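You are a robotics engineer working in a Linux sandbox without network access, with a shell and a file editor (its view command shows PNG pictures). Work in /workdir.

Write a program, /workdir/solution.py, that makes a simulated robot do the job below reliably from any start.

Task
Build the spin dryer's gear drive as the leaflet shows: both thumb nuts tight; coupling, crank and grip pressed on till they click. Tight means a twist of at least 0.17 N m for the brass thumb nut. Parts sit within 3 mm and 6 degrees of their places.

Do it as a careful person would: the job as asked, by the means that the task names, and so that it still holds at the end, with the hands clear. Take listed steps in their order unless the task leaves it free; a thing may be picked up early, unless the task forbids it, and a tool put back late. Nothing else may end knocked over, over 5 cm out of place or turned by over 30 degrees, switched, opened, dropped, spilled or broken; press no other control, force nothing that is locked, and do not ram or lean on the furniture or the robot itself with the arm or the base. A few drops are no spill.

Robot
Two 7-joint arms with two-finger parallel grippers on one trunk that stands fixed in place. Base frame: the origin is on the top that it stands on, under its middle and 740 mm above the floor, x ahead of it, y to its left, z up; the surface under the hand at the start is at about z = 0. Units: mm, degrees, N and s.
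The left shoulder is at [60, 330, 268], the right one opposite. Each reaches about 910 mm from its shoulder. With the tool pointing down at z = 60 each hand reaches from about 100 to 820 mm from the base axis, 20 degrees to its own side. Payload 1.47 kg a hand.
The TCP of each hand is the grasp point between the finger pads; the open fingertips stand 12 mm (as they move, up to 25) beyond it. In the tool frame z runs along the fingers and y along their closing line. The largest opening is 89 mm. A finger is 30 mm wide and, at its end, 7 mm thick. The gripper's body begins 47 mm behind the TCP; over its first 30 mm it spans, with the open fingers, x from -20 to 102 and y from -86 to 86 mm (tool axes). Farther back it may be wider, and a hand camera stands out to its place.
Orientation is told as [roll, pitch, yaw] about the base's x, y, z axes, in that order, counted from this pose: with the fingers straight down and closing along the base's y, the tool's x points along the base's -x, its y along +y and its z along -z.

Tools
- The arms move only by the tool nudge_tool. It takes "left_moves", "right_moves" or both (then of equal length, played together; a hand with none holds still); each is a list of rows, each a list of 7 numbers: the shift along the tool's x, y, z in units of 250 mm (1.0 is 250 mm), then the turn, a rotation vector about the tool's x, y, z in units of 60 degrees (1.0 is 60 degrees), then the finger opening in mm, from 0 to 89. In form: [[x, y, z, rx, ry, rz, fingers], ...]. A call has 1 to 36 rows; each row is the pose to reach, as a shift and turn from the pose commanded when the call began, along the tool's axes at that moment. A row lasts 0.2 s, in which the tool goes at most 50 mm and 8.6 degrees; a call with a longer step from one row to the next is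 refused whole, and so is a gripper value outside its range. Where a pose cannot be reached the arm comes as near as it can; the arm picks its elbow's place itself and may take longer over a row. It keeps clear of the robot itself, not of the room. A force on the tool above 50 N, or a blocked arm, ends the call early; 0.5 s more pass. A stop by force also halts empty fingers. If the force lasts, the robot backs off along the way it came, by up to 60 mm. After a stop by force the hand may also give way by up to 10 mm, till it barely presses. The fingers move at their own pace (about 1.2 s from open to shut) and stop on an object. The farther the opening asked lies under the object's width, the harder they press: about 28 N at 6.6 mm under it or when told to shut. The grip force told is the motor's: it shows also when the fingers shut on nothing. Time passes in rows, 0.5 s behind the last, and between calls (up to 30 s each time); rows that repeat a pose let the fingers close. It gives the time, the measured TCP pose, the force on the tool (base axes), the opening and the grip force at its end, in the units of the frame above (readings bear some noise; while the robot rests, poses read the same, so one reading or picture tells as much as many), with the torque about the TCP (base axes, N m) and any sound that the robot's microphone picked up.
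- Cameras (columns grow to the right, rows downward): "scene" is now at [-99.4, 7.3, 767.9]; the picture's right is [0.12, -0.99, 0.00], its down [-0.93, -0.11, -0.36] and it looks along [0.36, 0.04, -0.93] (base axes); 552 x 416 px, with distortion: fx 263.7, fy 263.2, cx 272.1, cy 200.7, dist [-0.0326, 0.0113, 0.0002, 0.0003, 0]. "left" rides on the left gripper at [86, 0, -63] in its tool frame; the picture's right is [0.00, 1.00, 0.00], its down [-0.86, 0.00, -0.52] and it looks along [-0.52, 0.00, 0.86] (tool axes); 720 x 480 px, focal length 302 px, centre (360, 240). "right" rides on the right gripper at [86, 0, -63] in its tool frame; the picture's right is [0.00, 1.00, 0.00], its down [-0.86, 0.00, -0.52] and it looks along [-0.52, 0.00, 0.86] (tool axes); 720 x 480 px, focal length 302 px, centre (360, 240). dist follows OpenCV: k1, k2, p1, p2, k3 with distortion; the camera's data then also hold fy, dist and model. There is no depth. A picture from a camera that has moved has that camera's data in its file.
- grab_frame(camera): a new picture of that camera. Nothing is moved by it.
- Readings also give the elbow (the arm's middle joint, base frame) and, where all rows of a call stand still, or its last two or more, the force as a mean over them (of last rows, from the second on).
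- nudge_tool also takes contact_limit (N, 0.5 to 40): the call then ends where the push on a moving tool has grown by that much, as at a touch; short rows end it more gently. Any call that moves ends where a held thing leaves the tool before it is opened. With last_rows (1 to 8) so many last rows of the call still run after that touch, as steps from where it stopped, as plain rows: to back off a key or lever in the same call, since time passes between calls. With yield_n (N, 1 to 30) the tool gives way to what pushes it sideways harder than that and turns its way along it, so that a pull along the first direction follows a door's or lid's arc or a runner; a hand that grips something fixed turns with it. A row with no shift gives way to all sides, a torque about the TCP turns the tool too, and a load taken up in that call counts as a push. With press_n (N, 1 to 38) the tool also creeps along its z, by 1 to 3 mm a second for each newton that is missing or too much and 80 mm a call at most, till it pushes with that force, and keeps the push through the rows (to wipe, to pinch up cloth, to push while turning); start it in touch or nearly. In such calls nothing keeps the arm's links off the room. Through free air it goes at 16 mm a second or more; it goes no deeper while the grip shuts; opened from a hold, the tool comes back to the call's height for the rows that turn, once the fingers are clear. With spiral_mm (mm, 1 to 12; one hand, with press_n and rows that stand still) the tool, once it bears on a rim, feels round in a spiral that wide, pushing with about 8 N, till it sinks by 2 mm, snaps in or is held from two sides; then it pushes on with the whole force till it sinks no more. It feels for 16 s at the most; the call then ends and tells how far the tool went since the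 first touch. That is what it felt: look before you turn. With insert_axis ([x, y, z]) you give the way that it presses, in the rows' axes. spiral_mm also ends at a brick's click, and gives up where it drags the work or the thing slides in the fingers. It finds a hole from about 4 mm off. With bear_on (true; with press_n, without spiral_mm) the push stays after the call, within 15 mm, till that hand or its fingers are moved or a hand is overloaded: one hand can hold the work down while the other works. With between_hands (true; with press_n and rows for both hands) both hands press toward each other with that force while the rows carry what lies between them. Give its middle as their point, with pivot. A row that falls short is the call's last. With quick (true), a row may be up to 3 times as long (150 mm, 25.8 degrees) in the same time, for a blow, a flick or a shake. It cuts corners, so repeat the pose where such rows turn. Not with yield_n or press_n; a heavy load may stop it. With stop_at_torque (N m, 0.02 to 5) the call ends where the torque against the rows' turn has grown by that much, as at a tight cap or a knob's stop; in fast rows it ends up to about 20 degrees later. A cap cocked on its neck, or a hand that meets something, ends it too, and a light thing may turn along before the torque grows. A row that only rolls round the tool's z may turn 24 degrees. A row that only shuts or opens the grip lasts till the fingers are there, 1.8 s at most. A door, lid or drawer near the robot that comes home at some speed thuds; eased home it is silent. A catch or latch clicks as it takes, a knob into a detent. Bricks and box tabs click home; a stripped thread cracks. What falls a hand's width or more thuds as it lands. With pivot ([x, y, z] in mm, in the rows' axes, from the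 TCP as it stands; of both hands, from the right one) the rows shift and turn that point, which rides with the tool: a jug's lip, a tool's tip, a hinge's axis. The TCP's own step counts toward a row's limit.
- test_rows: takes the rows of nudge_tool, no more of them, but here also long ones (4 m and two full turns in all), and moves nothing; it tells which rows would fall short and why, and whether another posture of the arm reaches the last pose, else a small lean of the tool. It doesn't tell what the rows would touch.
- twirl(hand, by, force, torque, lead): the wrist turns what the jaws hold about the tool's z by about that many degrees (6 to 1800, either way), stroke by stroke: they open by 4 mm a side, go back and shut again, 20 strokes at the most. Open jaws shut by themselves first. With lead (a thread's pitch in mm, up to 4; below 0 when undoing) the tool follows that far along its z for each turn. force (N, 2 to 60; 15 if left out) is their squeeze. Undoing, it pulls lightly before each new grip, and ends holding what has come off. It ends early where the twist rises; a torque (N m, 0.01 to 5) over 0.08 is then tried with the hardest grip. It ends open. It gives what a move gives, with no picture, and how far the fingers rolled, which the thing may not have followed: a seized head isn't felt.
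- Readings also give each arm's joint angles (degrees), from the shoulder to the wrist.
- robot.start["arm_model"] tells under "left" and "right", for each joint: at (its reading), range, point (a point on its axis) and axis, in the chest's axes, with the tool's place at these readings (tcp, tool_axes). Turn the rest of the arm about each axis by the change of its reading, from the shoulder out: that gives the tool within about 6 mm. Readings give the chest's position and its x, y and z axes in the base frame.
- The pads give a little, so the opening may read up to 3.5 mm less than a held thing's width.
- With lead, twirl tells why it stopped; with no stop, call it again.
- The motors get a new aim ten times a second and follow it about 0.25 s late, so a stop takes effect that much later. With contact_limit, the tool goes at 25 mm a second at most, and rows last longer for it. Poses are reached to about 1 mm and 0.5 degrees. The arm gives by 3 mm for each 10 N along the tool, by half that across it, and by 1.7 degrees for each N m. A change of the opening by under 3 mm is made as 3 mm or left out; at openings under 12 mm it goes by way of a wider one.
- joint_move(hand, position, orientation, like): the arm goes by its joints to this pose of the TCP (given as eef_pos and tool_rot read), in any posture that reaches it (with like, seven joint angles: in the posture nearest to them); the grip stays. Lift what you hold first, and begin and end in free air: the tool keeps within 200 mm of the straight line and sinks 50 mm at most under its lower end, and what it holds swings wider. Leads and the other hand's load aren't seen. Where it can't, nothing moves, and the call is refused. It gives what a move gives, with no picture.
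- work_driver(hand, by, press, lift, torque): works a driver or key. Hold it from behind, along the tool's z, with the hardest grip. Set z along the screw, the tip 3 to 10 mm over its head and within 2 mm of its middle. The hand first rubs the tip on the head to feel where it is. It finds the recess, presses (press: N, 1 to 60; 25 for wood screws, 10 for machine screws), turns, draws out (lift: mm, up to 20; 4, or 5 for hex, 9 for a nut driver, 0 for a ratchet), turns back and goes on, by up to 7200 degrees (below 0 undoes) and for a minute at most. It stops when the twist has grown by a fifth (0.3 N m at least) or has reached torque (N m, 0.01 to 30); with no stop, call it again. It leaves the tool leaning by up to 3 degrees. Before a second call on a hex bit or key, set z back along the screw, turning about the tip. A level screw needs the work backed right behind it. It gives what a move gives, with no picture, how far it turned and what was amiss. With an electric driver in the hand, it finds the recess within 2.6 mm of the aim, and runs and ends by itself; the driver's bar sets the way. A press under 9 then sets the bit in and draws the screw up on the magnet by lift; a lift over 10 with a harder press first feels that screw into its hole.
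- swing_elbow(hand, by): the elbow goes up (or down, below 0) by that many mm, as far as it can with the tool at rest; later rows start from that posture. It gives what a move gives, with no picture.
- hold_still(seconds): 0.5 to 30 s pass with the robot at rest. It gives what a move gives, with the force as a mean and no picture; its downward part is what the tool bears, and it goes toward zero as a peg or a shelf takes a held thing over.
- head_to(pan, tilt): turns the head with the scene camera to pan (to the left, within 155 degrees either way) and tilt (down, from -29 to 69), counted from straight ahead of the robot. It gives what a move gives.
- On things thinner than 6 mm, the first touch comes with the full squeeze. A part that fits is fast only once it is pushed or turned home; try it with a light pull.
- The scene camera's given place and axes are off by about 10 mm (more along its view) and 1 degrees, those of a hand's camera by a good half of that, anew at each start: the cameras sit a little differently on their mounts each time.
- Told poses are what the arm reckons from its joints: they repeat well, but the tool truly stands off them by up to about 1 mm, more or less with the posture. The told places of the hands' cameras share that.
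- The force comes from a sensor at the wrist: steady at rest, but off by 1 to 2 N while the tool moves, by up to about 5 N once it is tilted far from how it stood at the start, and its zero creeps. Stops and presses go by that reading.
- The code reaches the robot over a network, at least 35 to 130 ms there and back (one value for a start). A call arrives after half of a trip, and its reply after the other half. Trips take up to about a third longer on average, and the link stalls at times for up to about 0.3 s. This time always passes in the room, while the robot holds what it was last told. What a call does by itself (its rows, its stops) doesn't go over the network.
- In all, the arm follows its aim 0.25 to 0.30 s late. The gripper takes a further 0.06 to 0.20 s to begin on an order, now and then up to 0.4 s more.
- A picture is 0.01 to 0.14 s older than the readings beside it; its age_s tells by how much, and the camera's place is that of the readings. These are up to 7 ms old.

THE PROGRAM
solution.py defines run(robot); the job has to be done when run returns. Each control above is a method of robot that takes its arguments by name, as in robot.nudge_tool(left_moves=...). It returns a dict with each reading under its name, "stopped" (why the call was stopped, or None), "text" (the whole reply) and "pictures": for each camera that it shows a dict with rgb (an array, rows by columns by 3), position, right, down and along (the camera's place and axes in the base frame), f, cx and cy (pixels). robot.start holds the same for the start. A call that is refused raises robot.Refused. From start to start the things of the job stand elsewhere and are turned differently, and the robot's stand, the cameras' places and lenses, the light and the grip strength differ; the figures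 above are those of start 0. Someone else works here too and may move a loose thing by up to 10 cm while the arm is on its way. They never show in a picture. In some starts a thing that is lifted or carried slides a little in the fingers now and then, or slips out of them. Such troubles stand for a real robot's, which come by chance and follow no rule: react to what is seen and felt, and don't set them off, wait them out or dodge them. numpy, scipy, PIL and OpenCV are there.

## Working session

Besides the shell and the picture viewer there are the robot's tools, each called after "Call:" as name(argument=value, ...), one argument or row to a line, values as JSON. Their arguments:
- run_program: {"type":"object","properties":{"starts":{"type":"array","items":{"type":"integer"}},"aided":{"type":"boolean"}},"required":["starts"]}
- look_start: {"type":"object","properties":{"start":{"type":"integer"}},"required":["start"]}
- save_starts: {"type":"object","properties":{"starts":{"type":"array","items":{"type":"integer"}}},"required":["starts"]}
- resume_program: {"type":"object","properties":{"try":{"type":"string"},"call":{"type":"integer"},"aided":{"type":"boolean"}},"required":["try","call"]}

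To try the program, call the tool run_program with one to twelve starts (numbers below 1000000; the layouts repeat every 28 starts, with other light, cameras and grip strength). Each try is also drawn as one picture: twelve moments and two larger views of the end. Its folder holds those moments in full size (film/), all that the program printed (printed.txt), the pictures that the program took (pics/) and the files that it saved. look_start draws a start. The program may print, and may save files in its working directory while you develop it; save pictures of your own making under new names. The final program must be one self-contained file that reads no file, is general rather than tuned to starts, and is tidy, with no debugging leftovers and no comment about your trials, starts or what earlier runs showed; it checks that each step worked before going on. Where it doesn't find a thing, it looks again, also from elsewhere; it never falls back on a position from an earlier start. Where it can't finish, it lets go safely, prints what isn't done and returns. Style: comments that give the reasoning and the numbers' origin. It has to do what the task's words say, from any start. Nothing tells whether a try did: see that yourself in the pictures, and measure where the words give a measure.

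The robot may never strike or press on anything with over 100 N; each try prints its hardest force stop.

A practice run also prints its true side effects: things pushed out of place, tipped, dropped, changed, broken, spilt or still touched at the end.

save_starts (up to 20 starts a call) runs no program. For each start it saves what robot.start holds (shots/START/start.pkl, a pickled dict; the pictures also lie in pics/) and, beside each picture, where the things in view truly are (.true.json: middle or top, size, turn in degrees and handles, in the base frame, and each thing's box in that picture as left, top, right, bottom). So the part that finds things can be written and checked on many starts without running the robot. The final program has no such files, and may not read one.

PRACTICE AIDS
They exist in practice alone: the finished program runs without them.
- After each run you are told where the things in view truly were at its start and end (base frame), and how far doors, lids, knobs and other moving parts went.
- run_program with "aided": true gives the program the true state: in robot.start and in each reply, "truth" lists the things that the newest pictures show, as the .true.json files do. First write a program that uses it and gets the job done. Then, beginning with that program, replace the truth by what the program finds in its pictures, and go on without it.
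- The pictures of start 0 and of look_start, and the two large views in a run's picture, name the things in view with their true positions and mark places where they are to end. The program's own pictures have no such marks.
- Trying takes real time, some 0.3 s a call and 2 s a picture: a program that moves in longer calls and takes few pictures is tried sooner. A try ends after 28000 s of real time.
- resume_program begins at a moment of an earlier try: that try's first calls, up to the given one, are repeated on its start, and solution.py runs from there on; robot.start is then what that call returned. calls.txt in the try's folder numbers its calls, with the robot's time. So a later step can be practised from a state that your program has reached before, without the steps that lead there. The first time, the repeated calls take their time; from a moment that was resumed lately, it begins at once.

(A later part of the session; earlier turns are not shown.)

```bash
cd /workdir && cat src/g_search.py src/i_fitting.py
```

```text
# ---------------------------------------------------------------------------------------------
# Looking round
# ---------------------------------------------------------------------------------------------

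class Lookout(Bench):
    SURE = 0.27  # the least score of a sighting that counts

    def __init__(self, robot):
        super().__init__(robot)
        balls = [arm_balls(side, arm.joints, self.hand(arm)) for side, arm in self.arms.items()]
        self.first_balls = np.vstack([b[0][0] for b in balls]), np.concatenate([b[1] for b in balls])
        self.surveyed = False
        self.unscouted = np.ones_like(self.room.height)  # falls for each cell that has been looked at for free room
        self.range = 130  # how far from its last places a part is expected; it grows while searches fail
        self.mirages = []  # (key, place) of sightings that a close look did not bear out

    def robot_mask(self, view, arm=None):
        """The pixels that the robot takes up in a picture of that arm's camera, or the scene's."""
        mask = np.uint8(view.cover(view.hiding + STAND))
        for one in self.arms.values():
            middles, radii = arm_balls(one.side, one.joints, self.hand(one))
            depths = (middles[0] - view.eye) @ view.pose[:3, 2]
            for pixel, r, depth in list(zip(view.project(middles[0]), radii, depths))[:WRIST.start if one is arm else None]:
                if depth > 1.2 * r and np.abs(pixel).max() < 3000:
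                    cv2.circle(mask, tuple(map(int, pixel)), int(1.1 * r * view.f[0] / depth), 1, -1)
        return mask > 0

    def study(self, arm, picture=None):
        """A hand camera's picture, with the free room and the tints worked out."""
        view = arm.look(picture)
        view.blind = self.robot_mask(view, arm)
        self.room.find_top(view)
        self.room.learn(view)
        self.chart()
        view.tints = tints(view)
        return view

    def scan_scene(self, picture=None):
        picture = picture or self.robot.grab_frame(camera="scene")["pictures"]["scene"]
        view = View(picture, told_pose(picture))
        view.blind = self.robot_mask(view)
        self.room.find_top(view)
        self.room.learn(view)
        self.chart()

    def chart(self):
        if not self.surveyed:  # later, slanting views would only blur the outline
            self.room.outline(self.first_balls)
        self.room.chart(self.things() + STAND)

    def spot(self, view, parts):
        """(score, key, pose) of what a picture shows of these parts, apart from the other things."""
        others = self.things(but=parts)
        if any(p.key == "bridge" for p in parts):
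            others = [thing for thing in others if thing[0] is not REST]

        def where(point):
            return self.room.inside(self.room.edges, point) > -10 and norm(point - view.eye) < 680

        return [(score, key, T) for key, odds in {p.key: 0.9 if p.fallen else 0.75 for p in parts}.items()
                for score, T in sightings(view, key, view.blind, where, odds)
                if score > self.SURE and not overlaps(KINDS[key].body, T, others)]

    def assign(self, seen, parts):
        """Give each of these parts its best sighting at a place of its own; return those that have none."""
        taken, left = [], list(parts)
        # The crank's hub by itself looks much like the spacer, so a larger thing counts for more.
        for _, key, T in sorted(seen, key=lambda one: -one[0] * KINDS[one[1]].body.radius ** 0.25):
            alike = [p for p in left if p.key == key]
            if alike and not overlaps(KINDS[key].body, T, taken):
                part = min(alike, key=lambda p: 0 if p.last_place is None else norm(p.last_place - T[:3, 3]))
                self.settle(part, T)
                taken.append((part.body, T))
                left.remove(part)
        return left

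    def settle(self, part, T):
        either_way_up = part.key in ("spacer", "bridge")
        part.pose = part.body.flipped(T, 0) if either_way_up and tilt(T) > 100 else T
        if part.key == "bridge" and part.lay is None and T[2, 3] > 10:
            self.rest = [(REST, shift(z=-T[2, 3]) @ T)]

    def credit(self, key, T):
        """A sighting counts half where one has been wrong before, and nothing in the leaflet or the bins."""
        if self.surveyed and self.room.distance(carry(T, KINDS[key].body.middle)) < -5:
            return 0
        return 0.5 if any(key == k and norm(T[:3, 3] - at) < 15 for k, at in self.mirages) else 1

    def viewpoints(self):
        """Cells on the top, and tool poses high over them with how well each would show each cell."""
        cells = self.room.cells[::8, ::8].reshape(-1, 3)
        cells, points = cells[self.room.inside(self.room.edges, cells) > -100] + [0, 0, 10], []
        for side, arm in self.arms.items():
            poses = [shift(*SHOULDER[side][:2]) @ turn(z=a) @ shift(reach, 0, z) @ turn(z=yaw) @ TOOL_DOWN
                     for a in range(-180, 180, 20) for reach in (280, 400, 520, 640) for z in (240, 330)
                     for yaw in range(0, 360, 60)]
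            poses = [T for T in poses if self.room.inside(self.room.edges, T[:3, 3]) > 30
                     and self.room.inside(self.room.walls, carry(T, [(0, 0, 0), arm.camera[:3, 3]])).min() > 130]
            for T, q, reached in zip(poses, *postures(side, poses)):
                if reached:
                    x, y, depth = carry(inv(T @ arm.camera), cells).T
                    # The picture spans 1.19 by 0.79 to each side; the fingers fill its lower middle.
                    shown = (abs(x) < 1.05 * depth) & (y > -0.68 * depth) & (y < np.where(abs(x) > 0.75 * depth, 0.6, 0.08) * depth)
                    points.append((arm, T, q, shown * np.clip((640 - norm([x, y, depth], axis=0)) / 200, 0, 1)))
        return cells, points

    def search(self, views=()):
        """Look from one place after another till all missing parts are found."""
        held = [arm.load[0] for arm in self.arms.values() if arm.load]
        missing = [p for p in [self.base] + self.parts if p.pose is None and p not in held]
        cells, points = self.viewpoints()
        unseen, seen = np.ones(len(cells)), []
        for _ in range(16):
            for part in missing:
                part.pose = None
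            for view in views:
                seen += [(score * self.credit(key, T), key, T) for score, key, T in self.spot(view, missing)]
            left = self.assign([one for one in seen if one[0] > self.SURE], missing)
            self.chart()
            if not left:
                self.range = 130
                return
            # A moved or fallen part is near its last place; at first the parts lie round the middle.
            likely = sum(1 / (1 + (norm((cells - at)[:, :2], axis=1) / (self.range if p.trail else 450)) ** 3)
                         for p in left for at in p.trail or [self.room.middle])
            likely *= unseen * (self.room.inside(self.room.edges, cells) > 0)
            arm, shown = self.go_to_look(points, cells, likely)
            unseen *= 1 - 0.9 * shown
            views = [self.study(arm)]
        self.range *= 3
        raise Trouble("not found: " + ", ".join(p.kind.name for p in left))

    def scout(self):
        """Look at what is still unseen round the parts and the shoulders, for the arms need room there."""
        cells, points = self.viewpoints()
        places = [T[:2, 3] for _, T in self.things()] + [at[:2] for at in SHOULDER.values()]
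        near = np.interp(np.min([norm(cells[:, :2] - at, axis=1) for at in places], axis=0), [200, 400], [1, 0])
        for _ in range(4):
            likely = near * self.unscouted[self.room.index(cells)] * (self.room.distance(cells + [0, 0, 220]) < 0)
            if max(point[3] @ likely for point in points) < 8:
                return
            arm, shown = self.go_to_look(points, cells, likely)
            self.unscouted[self.room.index(cells)] *= 1 - 0.9 * shown
            self.study(arm)

    def take_post(self, arm, pose):
        """Go to a place to look from. Half open, the fingers hide the least."""
        self.travel(arm, pose)
        if abs(arm.opening - 50) > 10:
            arm.set_fingers(50)

    def go_to_look(self, points, cells, likely):
        """Take a free hand to the viewpoint that shows the most of the likely cells."""
        choices = []
        for arm, T, q, shown in sorted(points, key=lambda point: -point[3] @ likely):
            if not arm.load and self.air(arm.side, q, self.hand(arm)).min() > 20:
                eye = (T @ arm.camera)[:3, 3]
                shown = shown * ~np.any([body.hides(eye, cells, 15) for body, _ in STAND], axis=0)
                choices.append((shown @ likely / (1 + np.abs(q - arm.joints)[:6].max() / 300), arm, T, shown))
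                if len(choices) == 80:
                    break
        for _, arm, T, shown in sorted(choices, key=lambda choice: -choice[0]):
            try:
                self.take_post(arm, T)
                return arm, shown
            except Trouble:
                continue
        raise Trouble("no hand can get anywhere to look")

    def circle(self, place):
        """Pictures of a place from up to four sides."""
        poses = [shift(*place[:2], z) @ turn(z=yaw) @ shift(-back) @ TOOL_DOWN
                 for yaw in range(0, 360, 30) for z, back in ((170, 50), (240, 20))]
        choices = [(arm, T, q) for side, arm in self.arms.items()
                   for T, q, worth in zip(poses, postures(side, poses)[0], self.rate(side, poses, 50)) if worth > 10]
        views = []
        while choices and len(views) < 4:
            choices.sort(key=lambda choice: distance(choice[2], choice[0].joints) + choice[1][2, 3])
            arm, T, _ = choices.pop(0)
            try:
                self.take_post(arm, T)
            except Trouble:
                continue
            views.append(self.study(arm))
            choices = [choice for choice in choices if choice[1][:3, 0] @ T[:3, 0] < 0.3]
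        if len(views) < 2:
            raise Trouble("there is no room to look from several sides")
        for view in views:  # the leaflet shows the parts' tints too
            view.blind |= self.room.distance(view.at_height(np.indices(view.size).T, 0)) < 0
        return views

    def survey(self):
        self.scan_scene(self.robot.start["pictures"]["scene"])
        views = [self.study(arm, self.robot.start["pictures"][side]) for side, arm in self.arms.items()]
        for arm in self.arms.values():
            arm.set_fingers(50)  # narrower fingers hide less, and need less room
        try:
            self.search(views)
        except Trouble:  # a missing part is looked for again when its turn comes
            if self.base.pose is None:
                self.search()
        self.scan_scene()
        self.scout()
        self.surveyed = True
        self.find_sectors()
        self.look_at_base()

    def look_at_base(self):
        """Measure the base from close by; only its pins tell its two ends apart."""
        poses = [shift(*self.base.pose[:2, 3], 150) @ turn(z=yaw) @ shift(x=20) @ TOOL_DOWN
                 for yaw in heading(self.base.pose[:, 0]) + np.array([60, 90, 120, 240, 270, 300])]
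        choices = [(worth, side, T) for side, arm in self.arms.items()
                   for worth, T in zip(self.rate(side, poses, arm.opening), poses)]
        for _, side, T in sorted(choices, key=lambda choice: -choice[0])[:6]:
            try:
                self.travel(self.arms[side], T)
            except Trouble:
                continue
            view, others = self.arms[side].look(), self.things([self.base])
            U = view.fit(BASE, self.base.pose, [5, 5, 0, 0, 0, 3], others=others, reach=15)
            ends = [view.fit(FITTINGS, U @ turn(z=a), [1, 1, 0, 0, 0, 1], others=others) for a in (0, 180)]
            pins = [view.match(PINS, U, others) for U in ends]
            if max(pins) > min(pins) + 0.1:
                self.base.pose = ends[np.argmax(pins)]
                return
        raise Trouble("the base can't be made out")


def overlaps(body, T, things):
    """Whether a body stands where one of these things is."""
    middles = carry(T, [v.mean(0) for v in body.lumps])
    return any(other.distance(carry(inv(U), middles)).min() < 3
               or body.distance(carry(inv(T) @ U, [v.mean(0) for v in other.lumps])).min() < 3 for other, U in things)

# ---------------------------------------------------------------------------------------------
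# Building the drive
# ---------------------------------------------------------------------------------------------

# For each part, from the stack of measured heights: x and z of its seat on the base (the grip's on
# the crank), how far above that its pin ends, and how far above it a light push may leave it.
SEATS = {
    "pinion": (PIN_X["pinion"], 12, 24, 2.5),
    "white": (PIN_X["white"], 12, 32.5, 2.5),
    "spacer": (PIN_X["yellow"], PLATE_TOP, 30, 2.5),
    "yellow": (PIN_X["yellow"], 23, 17, 2.5),
    "bridge": (0, PILLAR_TOP, 40.5, 2.5),
    "nut": (STUD_X, 52, 11, 8),  # its thread takes 6 mm above the bridge
    "coupling": (PIN_X["pinion"], 59, 9, 8.5),
    "crank": (PIN_X["yellow"], 74, 11, 6),
    "grip": (CRANK_ARM, 12.5, 25, 15),
}
PRESSED = {"coupling": 16, "crank": 12.2, "grip": 37.9}  # and the height on which to press them
FASTENED = ("nut", *PRESSED)
MESHES = {"white": ("pinion", 0), "yellow": ("white", 0.5)}  # its 12-toothed mate, its own phase


def fit_to_mount(part, G, width, within):
    """Whether the tool at G has a part by its proper hold, and along its axis to within that angle."""
    return tilt(G) > 180 - within and norm(G[:2, 3]) < 16 and width < part.kind.hold[0] + 5


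class Fitter(Handler):
    TIGHT = 0.26  # N m: half as much again as the task asks, for the wrist reads to about 0.04

    def __init__(self, robot):
        super().__init__(robot)
        self.aimed = False  # whether the crank has been seen to point as in the leaflet

    def part(self, key):
        return next(p for p in self.parts if p.key == key)

    def spin(self, T):
        return heading((inv(self.base.pose) @ T)[:, 0])

    def mark_spin(self, key):
        part = self.part(key)
        return np.angle(part.votes) / (2 * np.pi) * part.kind.mark[1]

    def seat(self, part):
        x, z = SEATS[part.key][:2]
        host = self.part("crank") if part.key == "grip" else self.base
        return host.pose @ shift(-x if part is self.part("nut") else x, 0, z)

    def spins(self, part):
        """The turns on its seat with which a part goes on."""
        if part.key in MESHES:
            # The mate stands towards +x: where it shows a tooth, this gear has to show a gap.
            mate, phase = MESHES[part.key]
            mate_teeth = (self.mark_spin(mate) - 180) / 30
            return (np.arange(round(360 / part.kind.pitch)) + 0.5 - mate_teeth - phase) * part.kind.pitch
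< truncated lines 292-396 >
... posture sees it."""
        placed = [p for p in self.parts if p.placed]
        fixed = [p for p in placed if p.done and p.key not in ("crank", "grip")]
        # The base is screwed down, so each fit begins amid the earlier ones and their errors don't add up.
        self.base_fits.append(self.base.pose)
        usual = np.median(self.base_fits[1:] or self.base_fits, axis=0)
        reset = shift(*usual[:2, 3]) @ turn(z=heading(usual[:, 0])) @ inv(self.base.pose)
        T = view.fit(FITTINGS, reset @ self.base.pose, [1, 1, 0.3, 0, 0, 0.3],
                     riders=[(p.kind.plain, reset @ self.seat(p)) for p in fixed],
                     others=[*hiding, *[(p.body, p.pose) for p in placed if p not in fixed]])
        for p in placed + [self.base]:
            p.pose = T @ inv(self.base.pose) @ p.pose
        for part in [p for p in placed if p.kind.mark]:
            self.regard_mark(view, part, [*hiding, *self.things([part])])

    def regard_mark(self, view, part, others):
        """Teeth are faint in one picture, so all pictures vote on them, the newer ones more."""
        (mark, pitch), shares = part.kind.mark, np.arange(8) / 8
        fits = [view.match(mark, framed(self.base.pose, part.pose) @ turn(z=s * pitch), others) for s in shares]
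        part.votes = 0.7 * part.votes + np.dot(fits, np.exp(2j * np.pi * shares))

    def regard_crank(self, view, hiding):
        """The crank turns freely and sags on its shaft by 2 or 3 degrees, which moves its pin."""
        crank = self.part("crank")
        others = [*hiding, *self.things([crank, self.part("grip")])]
        seat = framed(turn(z=heading(crank.pose[:, 0])), self.seat(crank))
        fits = [view.fit(crank.body, seat @ turn(z=a) @ turn(y=sag), [0.5, 0, 0, 0, 2, 3], seat, others, reach=4)
                for a in (0, -3, 3, -6, 6) for sag in (1, 3.5)]
        crank.pose = max(fits, key=lambda U: view.match(crank.body, U, others))

    def mount(self, arm, spin):
        part, (_, _, entry, slack) = arm.load[0], SEATS[arm.load[0].key]

        def goal(up=0.0):
            return self.seat(part) @ shift(z=up) @ turn(z=spin) @ inv(arm.load[1])

        part.attempts += 1
        self.come_over(arm, goal())
        stands = [goal(entry + 12)]
        if part.key == "bridge":  # right over its place it would hide the whole base
            stands = [stands[0] @ shift(y=y) for y in (-45, 45)]
        arm.go(stands[np.argmax(self.rate(arm.side, stands, arm.opening))], mm=5, contact_limit=6)
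        view = arm.look()
        hiding = [(part.body, self.regard_load(arm, view))]
        self.regard_base(view, hiding)
        if part.key == "grip":
            self.regard_crank(view, hiding)
        if norm((goal(entry + 12) - arm.pose)[:2, 3]) > 5:
            arm.go(goal(entry + 12), mm=5, contact_limit=6)
        arm.go(goal(entry + 3), mm=2, degrees=4, contact_limit=6)
        arm.clicked = False
        self.insert(arm, goal()[2, 3], slack)
        if part.key == "crank":  # the leaflet has it point over the nut; the gears turn with it
            self.twist(arm, np.linspace(0, wrap(180 - self.spin(arm.pose @ arm.load[1])), 12).clip(-45, 45), repeat=2)
        if part.key in PRESSED:  # above about 22 N a part slides in the fingers
            arm.push(19, arm.pose[2, 3] - goal()[2, 3] + 8)
        self.feel_load(arm)
        part.pose = framed(turn(z=heading((arm.pose @ arm.load[1])[:, 0])), self.seat(part))
        part.placed, part.votes, part.done, arm.load = True, 0j, arm.clicked, None
        arm.set_fingers(arm.opening + 8)
        self.leave(arm)
        if not part.done:
            self.inspect(arm.look(), part)
            part.done = part.key not in FASTENED

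    def twist(self, arm, angles, repeat=0, **options):
        """Turn the load about its own axis."""
        held = arm.load[1]
        arm.play([arm.pose @ held @ turn(z=a) @ inv(held) for a in [*angles] + [angles[-1]] * repeat], **options)

    def insert(self, arm, seat_z, slack):
        """Lower the load onto its pin, feeling for the pin and for the gaps between teeth."""
        part = arm.load[0]
        swing = {"white": 7, "yellow": 6, "bridge": 1, "crank": 14}.get(part.key, 4)  # over half a tooth
        for wide, way in itertools.product((1, 2, 1), ("lower", "spiral", "twist")):
            if way == "lower":
                way_down = self.seat(part)[:3, 2] * (seat_z - 3 - arm.pose[2, 3])
                arm.line(shift(*way_down) @ arm.pose, mm=2, contact_limit=4)
            elif way == "spiral":
                arm.play([arm.pose] * 3, press_n=8, spiral_mm=1 + wide)
            else:
                self.twist(arm, wide * swing * np.sin(np.linspace(0, 2 * np.pi, 25)), press_n=5)
            self.feel_load(arm)
            # The arm gives by 0.3 mm for each newton, which its readings don't show.
            if arm.pose[2, 3] - seat_z < slack or arm.clicked:
                return
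        raise Trouble(f"the {part.kind.name} won't go on")

    def inspect(self, view, part):
        """See that a part is on its pin, and how far above its seat."""
        part.placed = False
        self.regard_base(view, [(part.body, part.pose)])
        if part.key == "grip":
            self.regard_crank(view, [(part.body, part.pose)])
        others, seat, (*_, slack) = self.things([part]), self.seat(part), SEATS[part.key]
        stand = seat @ turn(z=heading((inv(seat) @ part.pose)[:, 0])) @ turn(y=2 * (part.key == "crank"))
        loose = [1, 1, 3, 1, 1, 3] if part.key == "grip" else [0.4, 0.4, 3, 0, 2 * (part.key == "crank"), 3]
        fits = [view.fit(part.body, stand @ shift(z=up), loose, stand, others, reach=reach)
                for up in np.arange(0, slack + 10, 3) for reach in (4, 10)]
        T = max(fits, key=lambda U: view.match(part.body, U, others))
        if view.match(part.body, T, others) < self.THERE:
            part.lose(T[:3, 3], fallen=True)
            raise Trouble(f"the {part.kind.name} is not on its pin")
        part.pose, height = T, T[2, 3] - seat[2, 3]
        if height > slack + 2.5:  # a picture from above tells a height to about that
            raise Trouble(f"the {part.kind.name} sits too high")
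        part.placed = True
        if part.kind.mark:
            self.regard_mark(view, part, others)
        return height

    def find_again(self, view, part, first):
        if part.placed:
            self.inspect(view, part)
        else:
            super().find_again(view, part, first)

    def best_hand(self, part, goals, opening):
        worth = {side: self.rate(side, goals, opening, [part]) for side in self.arms}
        # A hand that is over the part already may as well stay as it is.
        _, side, k = max((w - min(norm(self.arms[side].pose - above(goals[k], self.RISE)), 30) / 10, side, k)
                         for side in worth for k, w in enumerate(worth[side]))
        if worth[side][k] <= 0:
            raise Trouble(f"no hand can get to the {part.kind.name}")
        return self.arms[side], goals[k]

    def press(self, part):
        """Press a part home with the shut fingertips, which lie across one of the coupling's dogs."""
        goals = [part.pose @ turn(z=a) @ shift(z=PRESSED[part.key] + 4 + fingertip(0)) @ TOOL_DOWN
                 for a in range(30, 360, 60)]
        arm, goal = self.best_hand(part, goals, 0)
        self.reach_for(arm, part, goal, 0, looks=1)
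        arm.clicked = False
        arm.line(shift(z=-10) @ arm.pose, mm=1.5, contact_limit=4)
        arm.push(44, SEATS[part.key][3] + 3)  # the robot stops by itself at 50 N
        part.done = arm.clicked
        self.leave(arm)
        if not part.done:
            raise Trouble(f"the {part.kind.name} has not clicked")

    def free_rolls(self, arm, nut, opening):
        """The ends of the longest stroke, of up to 168 degrees, that wrist and room allow."""
        rolls = np.arange(-168, 169, 12)
        Q = arm.joints + np.outer(SENSE[arm.side] * rolls, np.eye(7)[6])
        free = (abs(Q[:, 6]) < 165) & (self.air(arm.side, Q, hand_balls(opening), [nut], close=True).min(1) > 4)
        first = rolls[~free & (rolls < 0)].max(initial=-180) + 12
        last = rolls[~free & (rolls > 0)].min(initial=180) - 12
        stroke = min(last - first, 168)
        if stroke < 36:
            raise Trouble("there is no room to turn the nut")
        first = np.clip(-stroke // 2, first, last - stroke)
        self.make_room(arm, Q[(rolls >= first) & (rolls <= first + stroke)])
        return first, first + stroke

    def screw(self, nut):
        """Run a nut down in quick strokes, then tighten it with the hardest grip."""
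        width, low, _ = nut.kind.hold
        goals = [nut.pose @ turn(z=a) @ shift(z=low + fingertip(width)) @ TOOL_DOWN for a in range(0, 360, 15)]
        arm, goal = self.best_hand(nut, goals, width + 9)
        self.reach_for(arm, nut, goal, width + 9)
        roll, (first, last) = 0, self.free_rolls(arm, nut, width + 13)
        turns, push = SEATS["nut"][3] + 1, 0.6  # the thread's pitch is 1 mm; the push, in mm, makes about 2 N

        def grip_anew(back, rise):
            shares = np.linspace(0, 1, int(np.ceil(abs(back) / 24)) + 1).tolist() + [1] * 3
            arm.play([arm.pose @ shift(z=-s * rise) @ turn(z=s * back) for s in shares], [width + 9] * (len(shares) - 1) + [0])
            if arm.stopped or abs(arm.opening - width) > 3:
                raise Trouble(f"the fingers lost the nut: {arm.stopped}")

        for k in range(int(360 * turns / (last - first)) + 1):
            grip_anew(first - roll, push if k else 0)
            start, stroke = arm.pose, last - first
            shares = np.linspace(0, 1, int(np.ceil(stroke / 24)) + 1)[1:].tolist() + [1]
            arm.play([start @ shift(z=s * (stroke / 360 + push)) @ turn(z=s * stroke) for s in shares], stop_at_torque=0.15)
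            roll = first + (heading((inv(start) @ arm.pose)[:, 0]) + 6) % 360 - 6
            if arm.stopped:
                break
        for _ in range(4):
            grip_anew(first - roll, 0)
            start = arm.pose
            twist = arm.tighten(min(last - first, 90), self.TIGHT)
            roll = first + heading((inv(start) @ arm.pose)[:, 0])
            if twist > 0.8 * self.TIGHT:
                break
        else:
            nut.placed = False  # its thread has not taken: it is lifted off and set on anew
            raise Trouble("the nut does not get tight")
        self.leave(arm)
        nut.done = self.inspect(arm.look(), nut) < 3.5
        if not nut.done:
            raise Trouble("the nut binds before it is down")

    def advance(self, part):
        """Do whatever comes next for this part."""
        arm = self.loaded_arm()
        if part.placed:
            return self.screw(part) if part.key == "nut" else self.press(part)
        if part.pose is None and not arm:
            return self.look_for(part)
        fit_side, enough = self.fit_arm(part)
        if not arm:
            return self.pick(part, fit_side, enough)
        G = inv(arm.load[1])
        worth = self.rate_mounting(arm.side, part, [G], arm.opening)[0]
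        # A part that lay aslant may have shifted as the fingers shut: it is stood up and taken anew.
        sits_well = fit_to_mount(part, G, arm.opening, 12) and tilt(part.lay) < 10
        if sits_well and worth.max() >= 0.6 * enough and part.attempts < 2:
            self.mount(arm, self.spins(part)[np.argmax(worth)])
        else:
            self.set_down(arm, fit_side)

    def aim_crank(self):
        """See whether the crank points over the nut, as in the leaflet; if not, turn it by its grip."""
        grip, crank = self.part("grip"), self.part("crank")
        width, low, _ = grip.kind.hold
        goals = [shift(*self.seat(grip)[:3, 3]) @ turn(z=a) @ shift(z=low + 5 + fingertip(width)) @ TOOL_DOWN
                 for a in range(0, 360, 15)]
        arm, goal = self.best_hand(grip, goals, width + 16)
        self.reach_for(arm, grip, goal, width + 16, looks=0)
        view, before = arm.look(), self.seat(grip)
        self.regard_base(view)
        self.regard_crank(view, [(grip.body, before)])
        grip.pose, miss = self.seat(grip), wrap(180 - self.spin(crank.pose))
        self.aimed = abs(miss) < 3  # half of what the task allows
        if self.aimed:
            return
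        arm.go(shift(*(grip.pose - before)[:3, 3]) @ goal, mm=5, contact_limit=6)
        arm.set_fingers(0)
        shaft = self.seat(crank)
        swing = shaft @ turn(z=miss) @ inv(shaft)
        arm.line(framed(arm.pose, swing @ arm.pose), mm=2, contact_limit=8)
        crank.pose, grip.pose = swing @ crank.pose, swing @ grip.pose
        self.leave(arm)

    def attempt(self, step, *arguments):
        """Do a step; if it goes wrong, say why, get the hands clear and return the reason."""
        try:
            step(*arguments)
        except (Trouble, self.robot.Refused) as trouble:
            print(trouble)
            if isinstance(trouble, Blocked) and "held thing" not in str(trouble):
                self.shunned.append(self.errand)
            if step != self.leave:
                for arm in self.arms.values():
                    self.attempt(self.leave, arm)
            return str(trouble)

    def persist(self, finished, most, step, *arguments):
        """Repeat a step till finished(), so many times at most, and not beyond ten alike troubles."""
        troubles, self.shunned = [], []
        while not finished() and len(troubles) < most and all(troubles.count(one) < 10 for one in troubles if one):
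            troubles.append(self.attempt(step, *arguments))
        return finished()

    def build(self):
        if all(self.attempt(self.survey) for _ in range(2)):
            return
        near_side = min(SHOULDER, key=lambda side: norm(SHOULDER[side] - self.base.pose[:3, 3]))
        for part in self.parts[1:]:
            if self.gets_shut_in(part, near_side):
                self.persist(lambda: part.stations and part.pose is not None, 12, self.move_out, part, near_side)
                self.let_go()
        for part in self.parts:
            # A part takes two to ten steps; one that has rolled into a corner, many more.
            if not self.persist(lambda: part.done, 80, self.advance, part):
                return
            part.pose = framed(part.pose, self.seat(part))
        self.persist(lambda: self.aimed, 5, self.aim_crank)

    def let_go(self):
        """Leave nothing in the hands: failing a better place, a part is lowered right where it is."""
        for arm in self.arms.values():
            for _ in range(3):
                if arm.load:
                    self.attempt(self.set_down, arm, arm.side)
            if arm.load:
                arm.clear_z, arm.load = arm.pose[2, 3], None
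                arm.line(shift(z=-arm.clear_z) @ arm.pose, mm=5, contact_limit=4)
                arm.set_fingers(arm.opening + 16)
                self.attempt(self.leave, arm)
```

```bash
cd /workdir && sed -n 50,165p src/i_fitting.py
```

```text
    def spins(self, part):
        """The turns on its seat with which a part goes on."""
        if part.key in MESHES:
            # The mate stands towards +x: where it shows a tooth, this gear has to show a gap.
            mate, phase = MESHES[part.key]
            mate_teeth = (self.mark_spin(mate) - 180) / 30
            return (np.arange(round(360 / part.kind.pitch)) + 0.5 - mate_teeth - phase) * part.kind.pitch
        if part.key == "crank":
            return [180 + self.mark_spin("yellow")]
        return range(0, 360, 15) if part.kind.round else [0]

    def rate_mounting(self, side, part, holds, width, most=36):
        """The worth of mounting a part, for each of these tool poses in its frame and each spin."""
        spins = self.spins(part)
        spins = spins[::max(1, len(spins) // most)]
        goals = [self.seat(part) @ turn(z=a) @ G for G in holds for a in spins]
        return self.rate(side, goals, width + 8, [part]).reshape(len(holds), -1)

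    def next_holds(self, part, rest, side):
        width, holds = super().next_holds(part, rest, side)
        if tilt(rest) < 10 and not part.kind.round:  # the hand's turn on it is then its turn over the base
            holds = holds[[self.rate_mounting(side, part, holds, width).argmax()]]
        return width, holds

    def fit_arm(self, part):
        """The side whose arm can mount a part best, and the worth that is good enough for that."""
        width, holds, _ = grasps(part, shift(z=100), *part.kind.hold)
        holds = [G for G in holds if G[2, 2] < -0.99 and abs(G[1, 0]) < 0.01]
        best = {side: self.rate_mounting(side, part, holds, width, 12).max() for side in self.arms}
        side = max(best, key=best.get)
        if best[side] <= 0:
            raise Trouble(f"no hand can get to the {part.kind.name}'s place")
        return side, min(8, 0.7 * best[side])

    def ways_to_take(self, part, fit_side, enough, cramped):
        """(merit, side, hold, width, opening): best such that it can be mounted as held, else set down better."""
        choices = []
        for (width, holds, drawbacks), side in itertools.product(all_grasps(part, cramped), self.arms):
            opening = width + (7 if cramped else 16)
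            # A fallen part may lie against a pin, which would get between the fingers too.
            worth = self.rate(side, part.pose @ holds, (opening, width + 2) if part.fallen else opening, [part])
            far = norm(self.base.pose[:3, 3] - SHOULDER[side]) / 100  # the far arm has to push the other one aside
            plumb = [k for k, G in enumerate(holds)
                     if worth[k] >= enough and fit_to_mount(part, G, width, 5) and tilt(part.pose) < 10]
            mounting = self.rate_mounting(side, part, holds[plumb], width, 6).max(1) if plumb else []
            choices += [(100 + min(worth[k], m, 14) + (worth[k] + m) / 20 - far, side, holds[k], width, opening)
                        for k, m in zip(plumb, mounting) if m >= enough]
            if any(choice[0] > 50 for choice in choices):
                continue
            places = self.spots(part, {side, fit_side})
            detour = far / 2 + 8 * (side != fit_side and tilt(part.pose) < 10)  # few places suit both arms
            for k in [k for k in np.argsort(drawbacks - worth) if worth[k] > 0][:12]:
                goals = places @ hovering(rest_for(part.kind, holds[k]), holds[k], width) @ holds[k]
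                setting = self.rate(side, goals, width + 16, [part]).max()
                if setting > 0:
                    choices.append((min(worth[k], setting, 18) - drawbacks[k] - detour, side, holds[k], width, opening))
        return choices

    def pick(self, part, fit_side, enough):
        choices = self.ways_to_take(part, fit_side, enough, cramped=False)
        if not choices:
            self.attempt(self.scout)
            choices = self.ways_to_take(part, fit_side, enough, cramped=True)
        if not choices:
            return self.drag(part)
        whim = 4 * np.clip(len(part.stations) - 2, 0, 3)  # if it has been moved in vain, other grasps get their turn
        _, side, *grasp = max(choices, key=lambda choice: choice[0] + whim * RANDOM.random())
        self.take(self.arms[side], part, *grasp)

    def gets_shut_in(self, part, side):
        """Whether a part can be taken now, but not once the drive has grown beside it."""
        if part.pose is None or norm((part.pose - self.base.pose)[:3, 3]) > 220:
            return False
        self.planned = [(p.body, self.seat(p) @ turn(z=self.spins(p)[0])) for p in self.parts[:self.parts.index(part)]]
        later = self.ways_to_take(part, side, np.inf, cramped=False)
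        self.planned = []
        return not later and bool(self.ways_to_take(part, side, np.inf, cramped=True))

    def move_out(self, part, side):
        """Do whatever comes next to get a part into the open."""
        if self.loaded_arm():
            self.set_down(self.loaded_arm(), side)
        elif part.pose is None:
            self.look_for(part)
        else:
            self.pick(part, side, np.inf)

    def look_for(self, part):
        """Find a lost part. One that fell may lie on anything near, or may have dropped onto its pin."""
        places = [at for at in [*part.trail[::-1], self.base.pose[:3, 3]]
                  if part.fallen and all(norm((at - done)[:2]) > 90 for done in part.circled)]
        if not places:
            part.circled = []
            return self.search([self.study(arm) for arm in self.arms.values()
                                if part.trail and norm(arm.pose[:3, 3] - part.last_place) < 300])
        part.circled.append(places[0])
        views = self.circle(places[0])
        on_top = [(score * self.credit(key, T), key, T) for view in views for score, key, T in self.spot(view, [part])]
        on_pin = [self.seat(part) @ shift(z=up) @ turn(z=self.spins(part)[0]) for up in (0, SEATS[part.key][3] - 2)]
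        found = free_sightings(views, part.key, places[0], self.things(), [T for *_, T in on_top] + on_pin)
        score, T = max(((score * self.credit(part.key, T), T) for score, T in found), key=lambda one: one[0], default=(0, None))
        if score < self.SURE:  # if it has rolled far, only one picture may show it
            self.assign([one for one in on_top if one[0] > self.SURE], [part])
            return
        self.settle(part, T)
        on = inv(self.seat(part)) @ part.pose
        if norm(on[:2, 3]) < 3 and tilt(on) < 8 and on[2, 3] < SEATS[part.key][3] + 2.5:
            self.inspect(views[-1], part)
            part.done = part.key not in FASTENED

    def regard_base(self, view, hiding=()):
        """Measure the base, and with it what is on it, as this arm in this posture sees it."""
        placed = [p for p in self.parts if p.placed]
        fixed = [p for p in placed if p.done and p.key not in ("crank", "grip")]
        # The base is screwed down, so each fit begins amid the earlier ones and their errors don't add up.
```

```bash
cd /workdir && cat src/c_vision.py; sed -n 95,270p src/d_room.py
```

```text
# ---------------------------------------------------------------------------------------------
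# Matching bodies to pictures by their edges
# ---------------------------------------------------------------------------------------------

def told_pose(picture):
    T = shift(*picture["position"])
    T[:3, :3] = Rotation.from_matrix(np.array([picture[k] for k in ("right", "down", "along")]).T).as_matrix()
    return T


class View:
    """One picture, taken from pose."""

    def __init__(self, picture, pose, hiding=()):
        self.rgb = picture["rgb"]
        self.image = cv2.GaussianBlur(self.rgb.astype(np.float32), (0, 0), 0.6)
        self.pose = pose
        self.eye = self.pose[:3, 3]
        self.f = np.array([picture["f"], picture.get("fy", picture["f"])])
        self.centre = np.array([picture["cx"], picture["cy"]]) - 0.5  # pixel middles are whole
        self.dist = picture.get("dist")
        self.size = np.array(self.rgb.shape[1::-1])
        self.hiding = list(hiding)  # (body, pose) of what the hand itself puts into the picture

    def project(self, points):
        C = (points - self.eye) @ self.pose[:3, :3]
        p = C[..., :2] / np.maximum(C[..., 2:], 1.0)
        if self.dist is not None:
            r2 = np.minimum((p * p).sum(-1, keepdims=True), 2.5)
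            p = p * (1 + self.dist[0] * r2 + self.dist[1] * r2 ** 2)
        return p * self.f + self.centre

    def shows(self, pixels, border=3):
        return ((pixels > border) & (pixels < self.size - 1 - border)).all(-1)

    def colours(self, pixels):
        p = pixels.astype(np.float32)
        return cv2.remap(self.image, p[..., 0], p[..., 1], cv2.INTER_LINEAR,
                         borderMode=cv2.BORDER_REPLICATE)

    def contour(self, body, T, others=(), step=2.0):
        """Points on the body's visible edges, about step pixels apart, with their image normals."""
        starts, ends = [], []
        for k, lump in enumerate(body.solids + body.rims):
            if k < len(body.solids):
                flat = self.project(carry(T, lump)).astype(np.float32)
                lump = lump[cv2.convexHull(flat, returnPoints=False)[:, 0]]
            starts.append(lump)
            ends.append(np.roll(lump, -1, 0))
        A, B = np.vstack(starts), np.vstack(ends)
        along = self.project(carry(T, B)) - self.project(carry(T, A))
        length = norm(along, axis=1) + 1e-9
        run = np.r_[0, np.cumsum(np.minimum(length, 1000))]
        at = np.arange(step / 2, run[-1], step)
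        k = np.searchsorted(run, at) - 1
        own = A[k] + (B - A)[k] * ((at - run[k]) / np.diff(run)[k])[:, None]
        normals = (along[:, ::-1] * [1, -1] / length[:, None])[k]
        points = carry(T, own)
        seen = self.shows(self.project(points))
        eye = carry(inv(T), self.eye)
        seen[seen] = ~body.hides(eye, 2 * own[seen] - eye if body.matt else own[seen], -0.12)
        for other, U in self.hiding + list(others):
            back = inv(U)
            seen[seen] = ~other.hides(carry(back, self.eye), carry(back, points[seen]), 0.7)
        return points[seen], normals[seen]

    def edges(self, pixels, normals, reach):
        """The offset of the strongest near edge along each normal, and its strength from 0 to 1."""
        t = np.arange(-reach - 1, reach + 1.01, 0.5)
        line = pixels[:, None] + t[None, :, None] * normals[:, None]
        sideways = normals[:, None, ::-1] * [-1, 1]
        profile = sum(self.colours(line + s * sideways) for s in (-0.8, 0, 0.8)) / 3
        g = norm(profile[:, 2:] - profile[:, :-2], axis=2)
        t = t[2:-2]
        peak = (g[:, 1:-1] >= g[:, :-2]) & (g[:, 1:-1] > g[:, 2:])
        k = np.argmax(peak * g[:, 1:-1] * np.exp(-(t / reach) ** 2), axis=1)
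        a, b, c = (g[np.arange(len(g)), k + i] for i in range(3))
        offset = t[k] + 0.25 * (a - c) / np.minimum(a - 2 * b + c, -1e-6)
        return offset, np.where(peak.any(1), np.clip(b / 12, 0, 1), 0)  # 12 grey levels: beyond grain

    def agreement(self, body, T, others):
        """For points on the body's visible edges, from 0 to 1: how well the picture bears them out."""
        points, normals = self.contour(body, T, others)
        if len(points) < 10:
            return np.zeros(1)
        offset, strength = self.edges(self.project(points), normals, 2.0)
        return strength * np.exp(-(offset / 0.8) ** 2)

    def match(self, body, T, others=()):
        return float(self.agreement(body, T, others).mean())

    def support(self, body, T, others=()):
        """The same by length instead of by share, beyond what chance gives."""
        return float((self.agreement(body, T, others) - 0.15).sum())

    def misfit(self, group, others, width, nudges):
        """For points on the edges of a group: how each small motion moves them, where the picture has them, how clearly."""
        found = [self.contour(b, U, [*others, *group[:k], *group[k + 1:]]) for k, (b, U) in enumerate(group)]
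        points, normals = (np.vstack(column) for column in zip(*found))
        if not len(points):
            return np.zeros((0, len(nudges))), [], []
        pixels = self.project(points)
        moves = [((self.project(carry(nudge, points)) - pixels) * normals).sum(1) for nudge in nudges]
        return np.transpose(moves), *self.edges(pixels, normals, width)

    def fit(self, body, T, sigma, frame=None, others=(), riders=(), reach=6, also=()):
        """The pose near T in which the body's edges lie on those in this picture, and in the views also.

        sigma tells how far it may be shifted and turned along the axes of frame (0: not at all).
        others stand in the way, riders move with it, and reach is the first search width in pixels.
        """
        frame = shift(*T[:3, 3]) if frame is None else frame
        sigma = np.array(sigma, float)
        free = np.nonzero(sigma)[0]
        x = np.zeros(6)

        def motion(x):
            return frame @ shift(*x[:3]) @ turn(*x[3:]) @ inv(frame)

        for width in [w for w in (30, 25, 20, 15, 10, 6, 4, 3, 2, 1.5, 1.5) if w <= reach]:
            now = motion(x)
            group = [(b, now @ U) for b, U in [(body, T), *riders]]
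            nudges = [motion(x + 0.01 * np.eye(6)[k]) @ inv(now) for k in free]
            found = [view.misfit(group, others, width, nudges) for view in (self, *also)]
            moves, offset, strength = (np.concatenate(column) for column in zip(*found))
            J = moves / 0.01
            step = np.zeros(len(free))
            for power in (1, 1, 1, 2, 2, 2):  # edges that don't agree count less and less
                w = strength / (1 + ((offset - J @ step) / (width / 4)) ** 2) ** power
                step = np.linalg.solve(J.T @ (J * w[:, None]) + np.diag(sigma[free] ** -2),
                                       J.T @ (w * offset) - x[free] / sigma[free] ** 2)
            x[free] += step
        return motion(x) @ T

    def outline(self, body, T):
        """The body's convex lumps as polygons in the picture."""
        return [cv2.convexHull(self.project(carry(T, v)).astype(np.float32))[:, 0] for v in body.lumps]

    def cover(self, things):
        """The pixels that these (body, pose) take up."""
        polygons = [p for body, T in things for p in self.outline(body, T)]
        return filled(polygons, self.size) > 0

    def at_height(self, pixel, z):
        """Where a pixel's line of sight passes that height (for the hand cameras: no distortion)."""
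        ray = (pixel - self.centre) / self.f @ self.pose[:3, :2].T + self.pose[:3, 2]
        return self.eye + ray * (z - self.eye[2]) / np.minimum(ray[..., 2:], -1e-3)


def filled(polygons, size):
    mask = np.zeros(size[::-1], np.uint8)
    for p in polygons:
        cv2.fillConvexPoly(mask, np.clip(p * 16, -1e6, 1e6).round().astype(np.int32), 1, shift=4)
    return mask


def disc(width):
    return cv2.getStructuringElement(cv2.MORPH_ELLIPSE, (width, width))
        height *= cv2.morphologyEx(np.uint8(height > 0), cv2.MORPH_OPEN, disc(13))  # narrower is a part or a shadow
        self.slabs = []
        for below, z in zip(self.LEVELS, self.LEVELS[1:] + (self.TALL,)):
            solid = np.uint8(height > below)
            outside, inside = (cv2.distanceTransform(m, cv2.DIST_L2, cv2.DIST_MASK_PRECISE) for m in (1 - solid, solid))
            self.slabs.append((z, (outside - inside) * self.CELL))

    def index(self, points):
        k = ((points[..., :2] - self.cells[0, 0, :2]) / self.CELL).round().astype(int)
        return tuple(np.moveaxis(np.clip(k, 0, np.array(self.height.shape) - 1), -1, 0))

    def distance(self, points):
        """From each point to the nearest obstacle that stands on the top; below 0 inside."""
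        at, gaps = self.index(points), []
        for z, plan in self.slabs:
            beside, over = plan[at], points[..., 2] - z
            gaps.append(np.where((beside > 0) & (over > 0), np.hypot(beside, over), np.maximum(beside, over)))
        return np.min(gaps, axis=0)

    @staticmethod
    def inside(lines, points):
        return (lines[:, 2] - points[..., :2] @ lines[:, :2].T).min(-1)


# ---------------------------------------------------------------------------------------------
# Finding things by colour, shape and edges
# ---------------------------------------------------------------------------------------------

def tints(view):
    """Each pixel against the top around it, in log colour: brightness, warmth and greenness."""
    L, top = np.log(view.image + 8), view.top.astype(np.float32)
    small = cv2.resize(np.dstack([L * top[..., None], top]), None, fx=0.25, fy=0.25, interpolation=cv2.INTER_AREA)
    spread = sum(weight * cv2.GaussianBlur(small, (0, 0), s) for weight, s in ((1, 2.5), (1e-2, 8), (1e-4, 30)))
    D = L - cv2.resize(spread[..., :3] / (spread[..., 3:] + 1e-20), tuple(view.size))
    D = cv2.GaussianBlur(D, (0, 0), 0.6) @ np.float32([[1 / 3, 1, -0.5], [1 / 3, 0, 1], [1 / 3, -1, -0.5]])
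    glaring = D[..., 0] > 0.3  # glare bleaches the warmth out of pale metal
    D[glaring, 1] = D[glaring, 1].clip(0.2)
    return D


def tinted(view, kind):
    low, high = np.array(KINDS[kind].tint).T
    return ((view.tints > low) & (view.tints < high)).all(2)


def overlay(view, signs, scale, body, T, slide):
    """Slide the body's outline over signs (+1 tinted, -1 not): how well it fills, and the pose then."""
    polygons = [p * scale for p in view.outline(body, T)]
    low, high = np.vstack(polygons).min(0).astype(int) - 5, np.vstack(polygons).max(0).astype(int) + 6
    shape = filled([p - low for p in polygons], high - low)
    inner, around = cv2.erode(shape, disc(3)), cv2.dilate(shape, disc(7)) - shape
    stamp = np.float32(inner / max(inner.sum(), 1) - around / max(around.sum(), 1)) / 2
    rows, columns = (np.arange(low[k] - slide, high[k] + slide) for k in (1, 0))
    fits = cv2.matchTemplate(signs.take(rows, 0, mode="clip").take(columns, 1, mode="clip"), stamp, cv2.TM_CCORR)
    _, best, _, where = cv2.minMaxLoc(fits)
    middle = carry(T, body.middle)
    moved = view.at_height(view.project(middle) + (np.array(where) - slide) / scale, middle[2])
    return best, shift(*(moved - middle)) @ T


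def in_sight(view, body, T, blind):
    shape = cv2.dilate(filled([p + 200 for p in view.outline(body, T)], view.size + 400), disc(7)) > 0
    return np.pad(blind, 200, constant_values=True)[shape].sum() < 0.07 * shape.sum()


def sightings(view, kind, blind, where, odds=0.75):
    """(score, pose) of whatever looks like that kind, outside the mask blind, at places where(point)."""
    body, rests = KINDS[kind].body, KINDS[kind].rests
    mask = tinted(view, kind) & ~blind
    signs = np.float32(2 * mask - 1) * ~blind
    signs[[0, -1]] = signs[:, [0, -1]] = 0
    blobs = cv2.morphologyEx(np.uint8(mask), cv2.MORPH_OPEN, disc(3))
    count, labels, stats, middles = cv2.connectedComponentsWithStats(cv2.dilate(blobs, disc(3)))
    found = []
    for k in range(1, count):
        middle = view.at_height(middles[k], 15)
        pixel = np.dot(middle - view.eye, view.pose[:3, 2]) / view.f[0]  # its size there, in mm
        if not (0.4 < max(stats[k, 2:4]) * pixel / body.radius < 5 and where(middle)):
            continue
        rim = cv2.dilate(np.uint8(labels == k), disc(25)) > cv2.dilate(np.uint8(labels == k), disc(15))
        if view.top[rim].mean() < 0.25:  # a part has the top around it
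            continue
        scale = min(1, max(pixel / 1.5, 14 * pixel / body.radius))
        scaled = cv2.resize(signs, None, fx=scale, fy=scale, interpolation=cv2.INTER_AREA)
        step = int(np.clip(600 / body.radius, 6, 20))
        guesses = []
        for rest in rests:
            for spin in range(0, 360, 360 if KINDS[kind].round and abs(rest[2, 2]) > 0.99 else step):
                T = turn(z=spin) @ rest
                own = carry(T, body.middle)
                T = shift(*(view.at_height(middles[k], own[2]) - own)) @ T
                fill, T = overlay(view, scaled, scale, body, T, int(0.7 * body.radius / pixel * scale) + 2)
                guesses.append((fill * (1 if np.allclose(rest[2, 2:], rests[0][2, 2:], atol=0.1) else odds), T))
        guesses.sort(key=lambda guess: -guess[0])
        tried = [(fill, view.fit(body, T, [4, 4, 0, 0, 0, 6], shift(*carry(T, body.middle))))
                 for fill, T in guesses[:6] if fill > max(0.4, guesses[0][0] - 0.15)]
        if tried:
            score, T = max(((fill * view.match(body, T), T) for fill, T in tried), key=lambda one: one[0])
            if in_sight(view, body, T, blind):  # else it may be a piece of something else
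                found.append((score, T))
    return found


def tint_signs(view, kind, others):
    """For each pixel 1 if it may show that kind, -1 if it doesn't, and 0 if there is no telling."""
    tint = tinted(view, kind)
    signs = np.float32(2 * tint - 1) * ~view.blind
    for cover in (view.cover([thing]) for thing in others):  # it may be behind them, or look like them
        signs[cover & (~tint | (tint[cover].sum() > 0.4 * cover.sum()))] = 0
    return signs


def free_sightings(views, kind, near, others, likely):
    """(score, pose) for a part that may lie anyhow on or against the others, from pictures all round near.

    The poses likely are tried in any case.
    """
    body, corner, cell = KINDS[kind].body, np.r_[near[:2] - 200, -4], 4
    signs, inside, found = [tint_signs(view, kind, others) for view in views], body.filling(80) - body.middle, []

    def votes_at(points):
        return np.mean([map_coordinates(sign, np.moveaxis(view.project(points)[..., ::-1], -1, 0), order=1)
                        for view, sign in zip(views, signs)], axis=0)

    cells = corner + cell * np.moveaxis(np.mgrid[:100, :100, :34], 0, -1)
    votes = votes_at(cells)
    mass = uniform_filter(np.clip(votes - 0.25, 0, 1), int(min(body.radius, 60) / cell) * 2 + 1)

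    def fill(turns, places):
        at = (inside @ turns.swapaxes(-1, -2) + places[..., None, :] - corner) / cell
        return map_coordinates(votes, np.moveaxis(at, -1, 0), order=1, cval=-1).mean(-1)

    def refined(T, reach, sigma=(4, 4, 4, 20, 20, 20), odds=1.0):
        T = views[0].fit(body, T, sigma, shift(*carry(T, body.middle)), others, reach=reach, also=views[1:])
        edges = np.mean([view.match(body, T, others) for view in views])
        score = odds * edges * np.clip(votes_at(carry(T, inside + body.middle)).mean() + 0.3, 0, 1)
        floor = carry(T, body.points)[:, 2].min()
        if abs(floor) < 5:
            return score * min(1, 1.15 - abs(floor) / 10), shift(z=-floor) @ T
        return score * (1 if floor > 0 and gap(body, T, others) < 5 else 0.4), T  # nothing floats

    for _ in range(3):
        peak = cells[np.unravel_index(mass.argmax(), mass.shape)]
        mass[norm(cells - peak, axis=-1) < 1.5 * body.radius] = -1
        # Random poses each climb to where the body is best filled with its tint; then the edges decide.
        turns = Rotation.random(300, RANDOM).as_matrix()
        places = peak + RANDOM.normal(0, body.radius / 6, (300, 3))
        fills = fill(turns, places)
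        for stride in np.geomspace(body.radius / 4, 0.7, 80):
            new_turns = Rotation.from_rotvec(RANDOM.normal(0, stride / body.radius, (300, 3))).as_matrix() @ turns
            new_places = places + RANDOM.normal(0, stride / 2, (300, 3))
            new_fills = fill(new_turns, new_places)
            k = new_fills > fills
            turns[k], places[k], fills[k] = new_turns[k], new_places[k], new_fills[k]
        for k in [k for k in np.argsort(-fills)[:16] if fills[k] > 0.2]:
            T = shift(*places[k])
            T[:3, :3] = turns[k]
            found.append(refined(T @ shift(*-body.middle), 6))
    found.sort(key=lambda one: -one[0])
    for _, T in found[:3]:
        level = framed(turn(z=heading(T[:, 0])), T @ shift(*body.middle)) @ shift(*-body.middle)
        found += [refined(U, 6) for U in (level, body.flipped(level, 0))]
        found += [refined(U, 4) for U in [T] + [body.flipped(T, axis) for axis in range(3)]]
    found += [refined(T, 6, *how) for T in likely for how in ((), ((4, 4, 2, 0, 0, 10), 1.1))]
    levers = np.sqrt(body.radius ** 2 - (np.ptp(body.points, axis=0) / 2) ** 2).clip(12)
    for _ in range(16):  # shaking it by about 4 mm frees the best one from neighbouring edges
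        shake = shift(*body.middle + RANDOM.normal(0, 2, 3)) @ turn(*RANDOM.normal(0, 230 / levers)) @ shift(*-body.middle)
        found.append(refined(max(found, key=lambda one: one[0])[1] @ shake, 6))
    if KINDS[kind].two_ended:  # its drum fits either way up; the right way explains more edges
        score, T = max(found, key=lambda one: one[0])
        drum_middle = shift(*body.lumps[0].mean(0))
        rivals = [refined(T @ drum_middle @ turn(x=180) @ turn(z=a) @ inv(drum_middle), 4) for a in (0, 40, 80)]
        found.append((score + 0.01, max([T] + [U for other, U in rivals if other > 0.7 * score],
                                        key=lambda U: sum(view.support(body, U, others) for view in views))))
    return found
```

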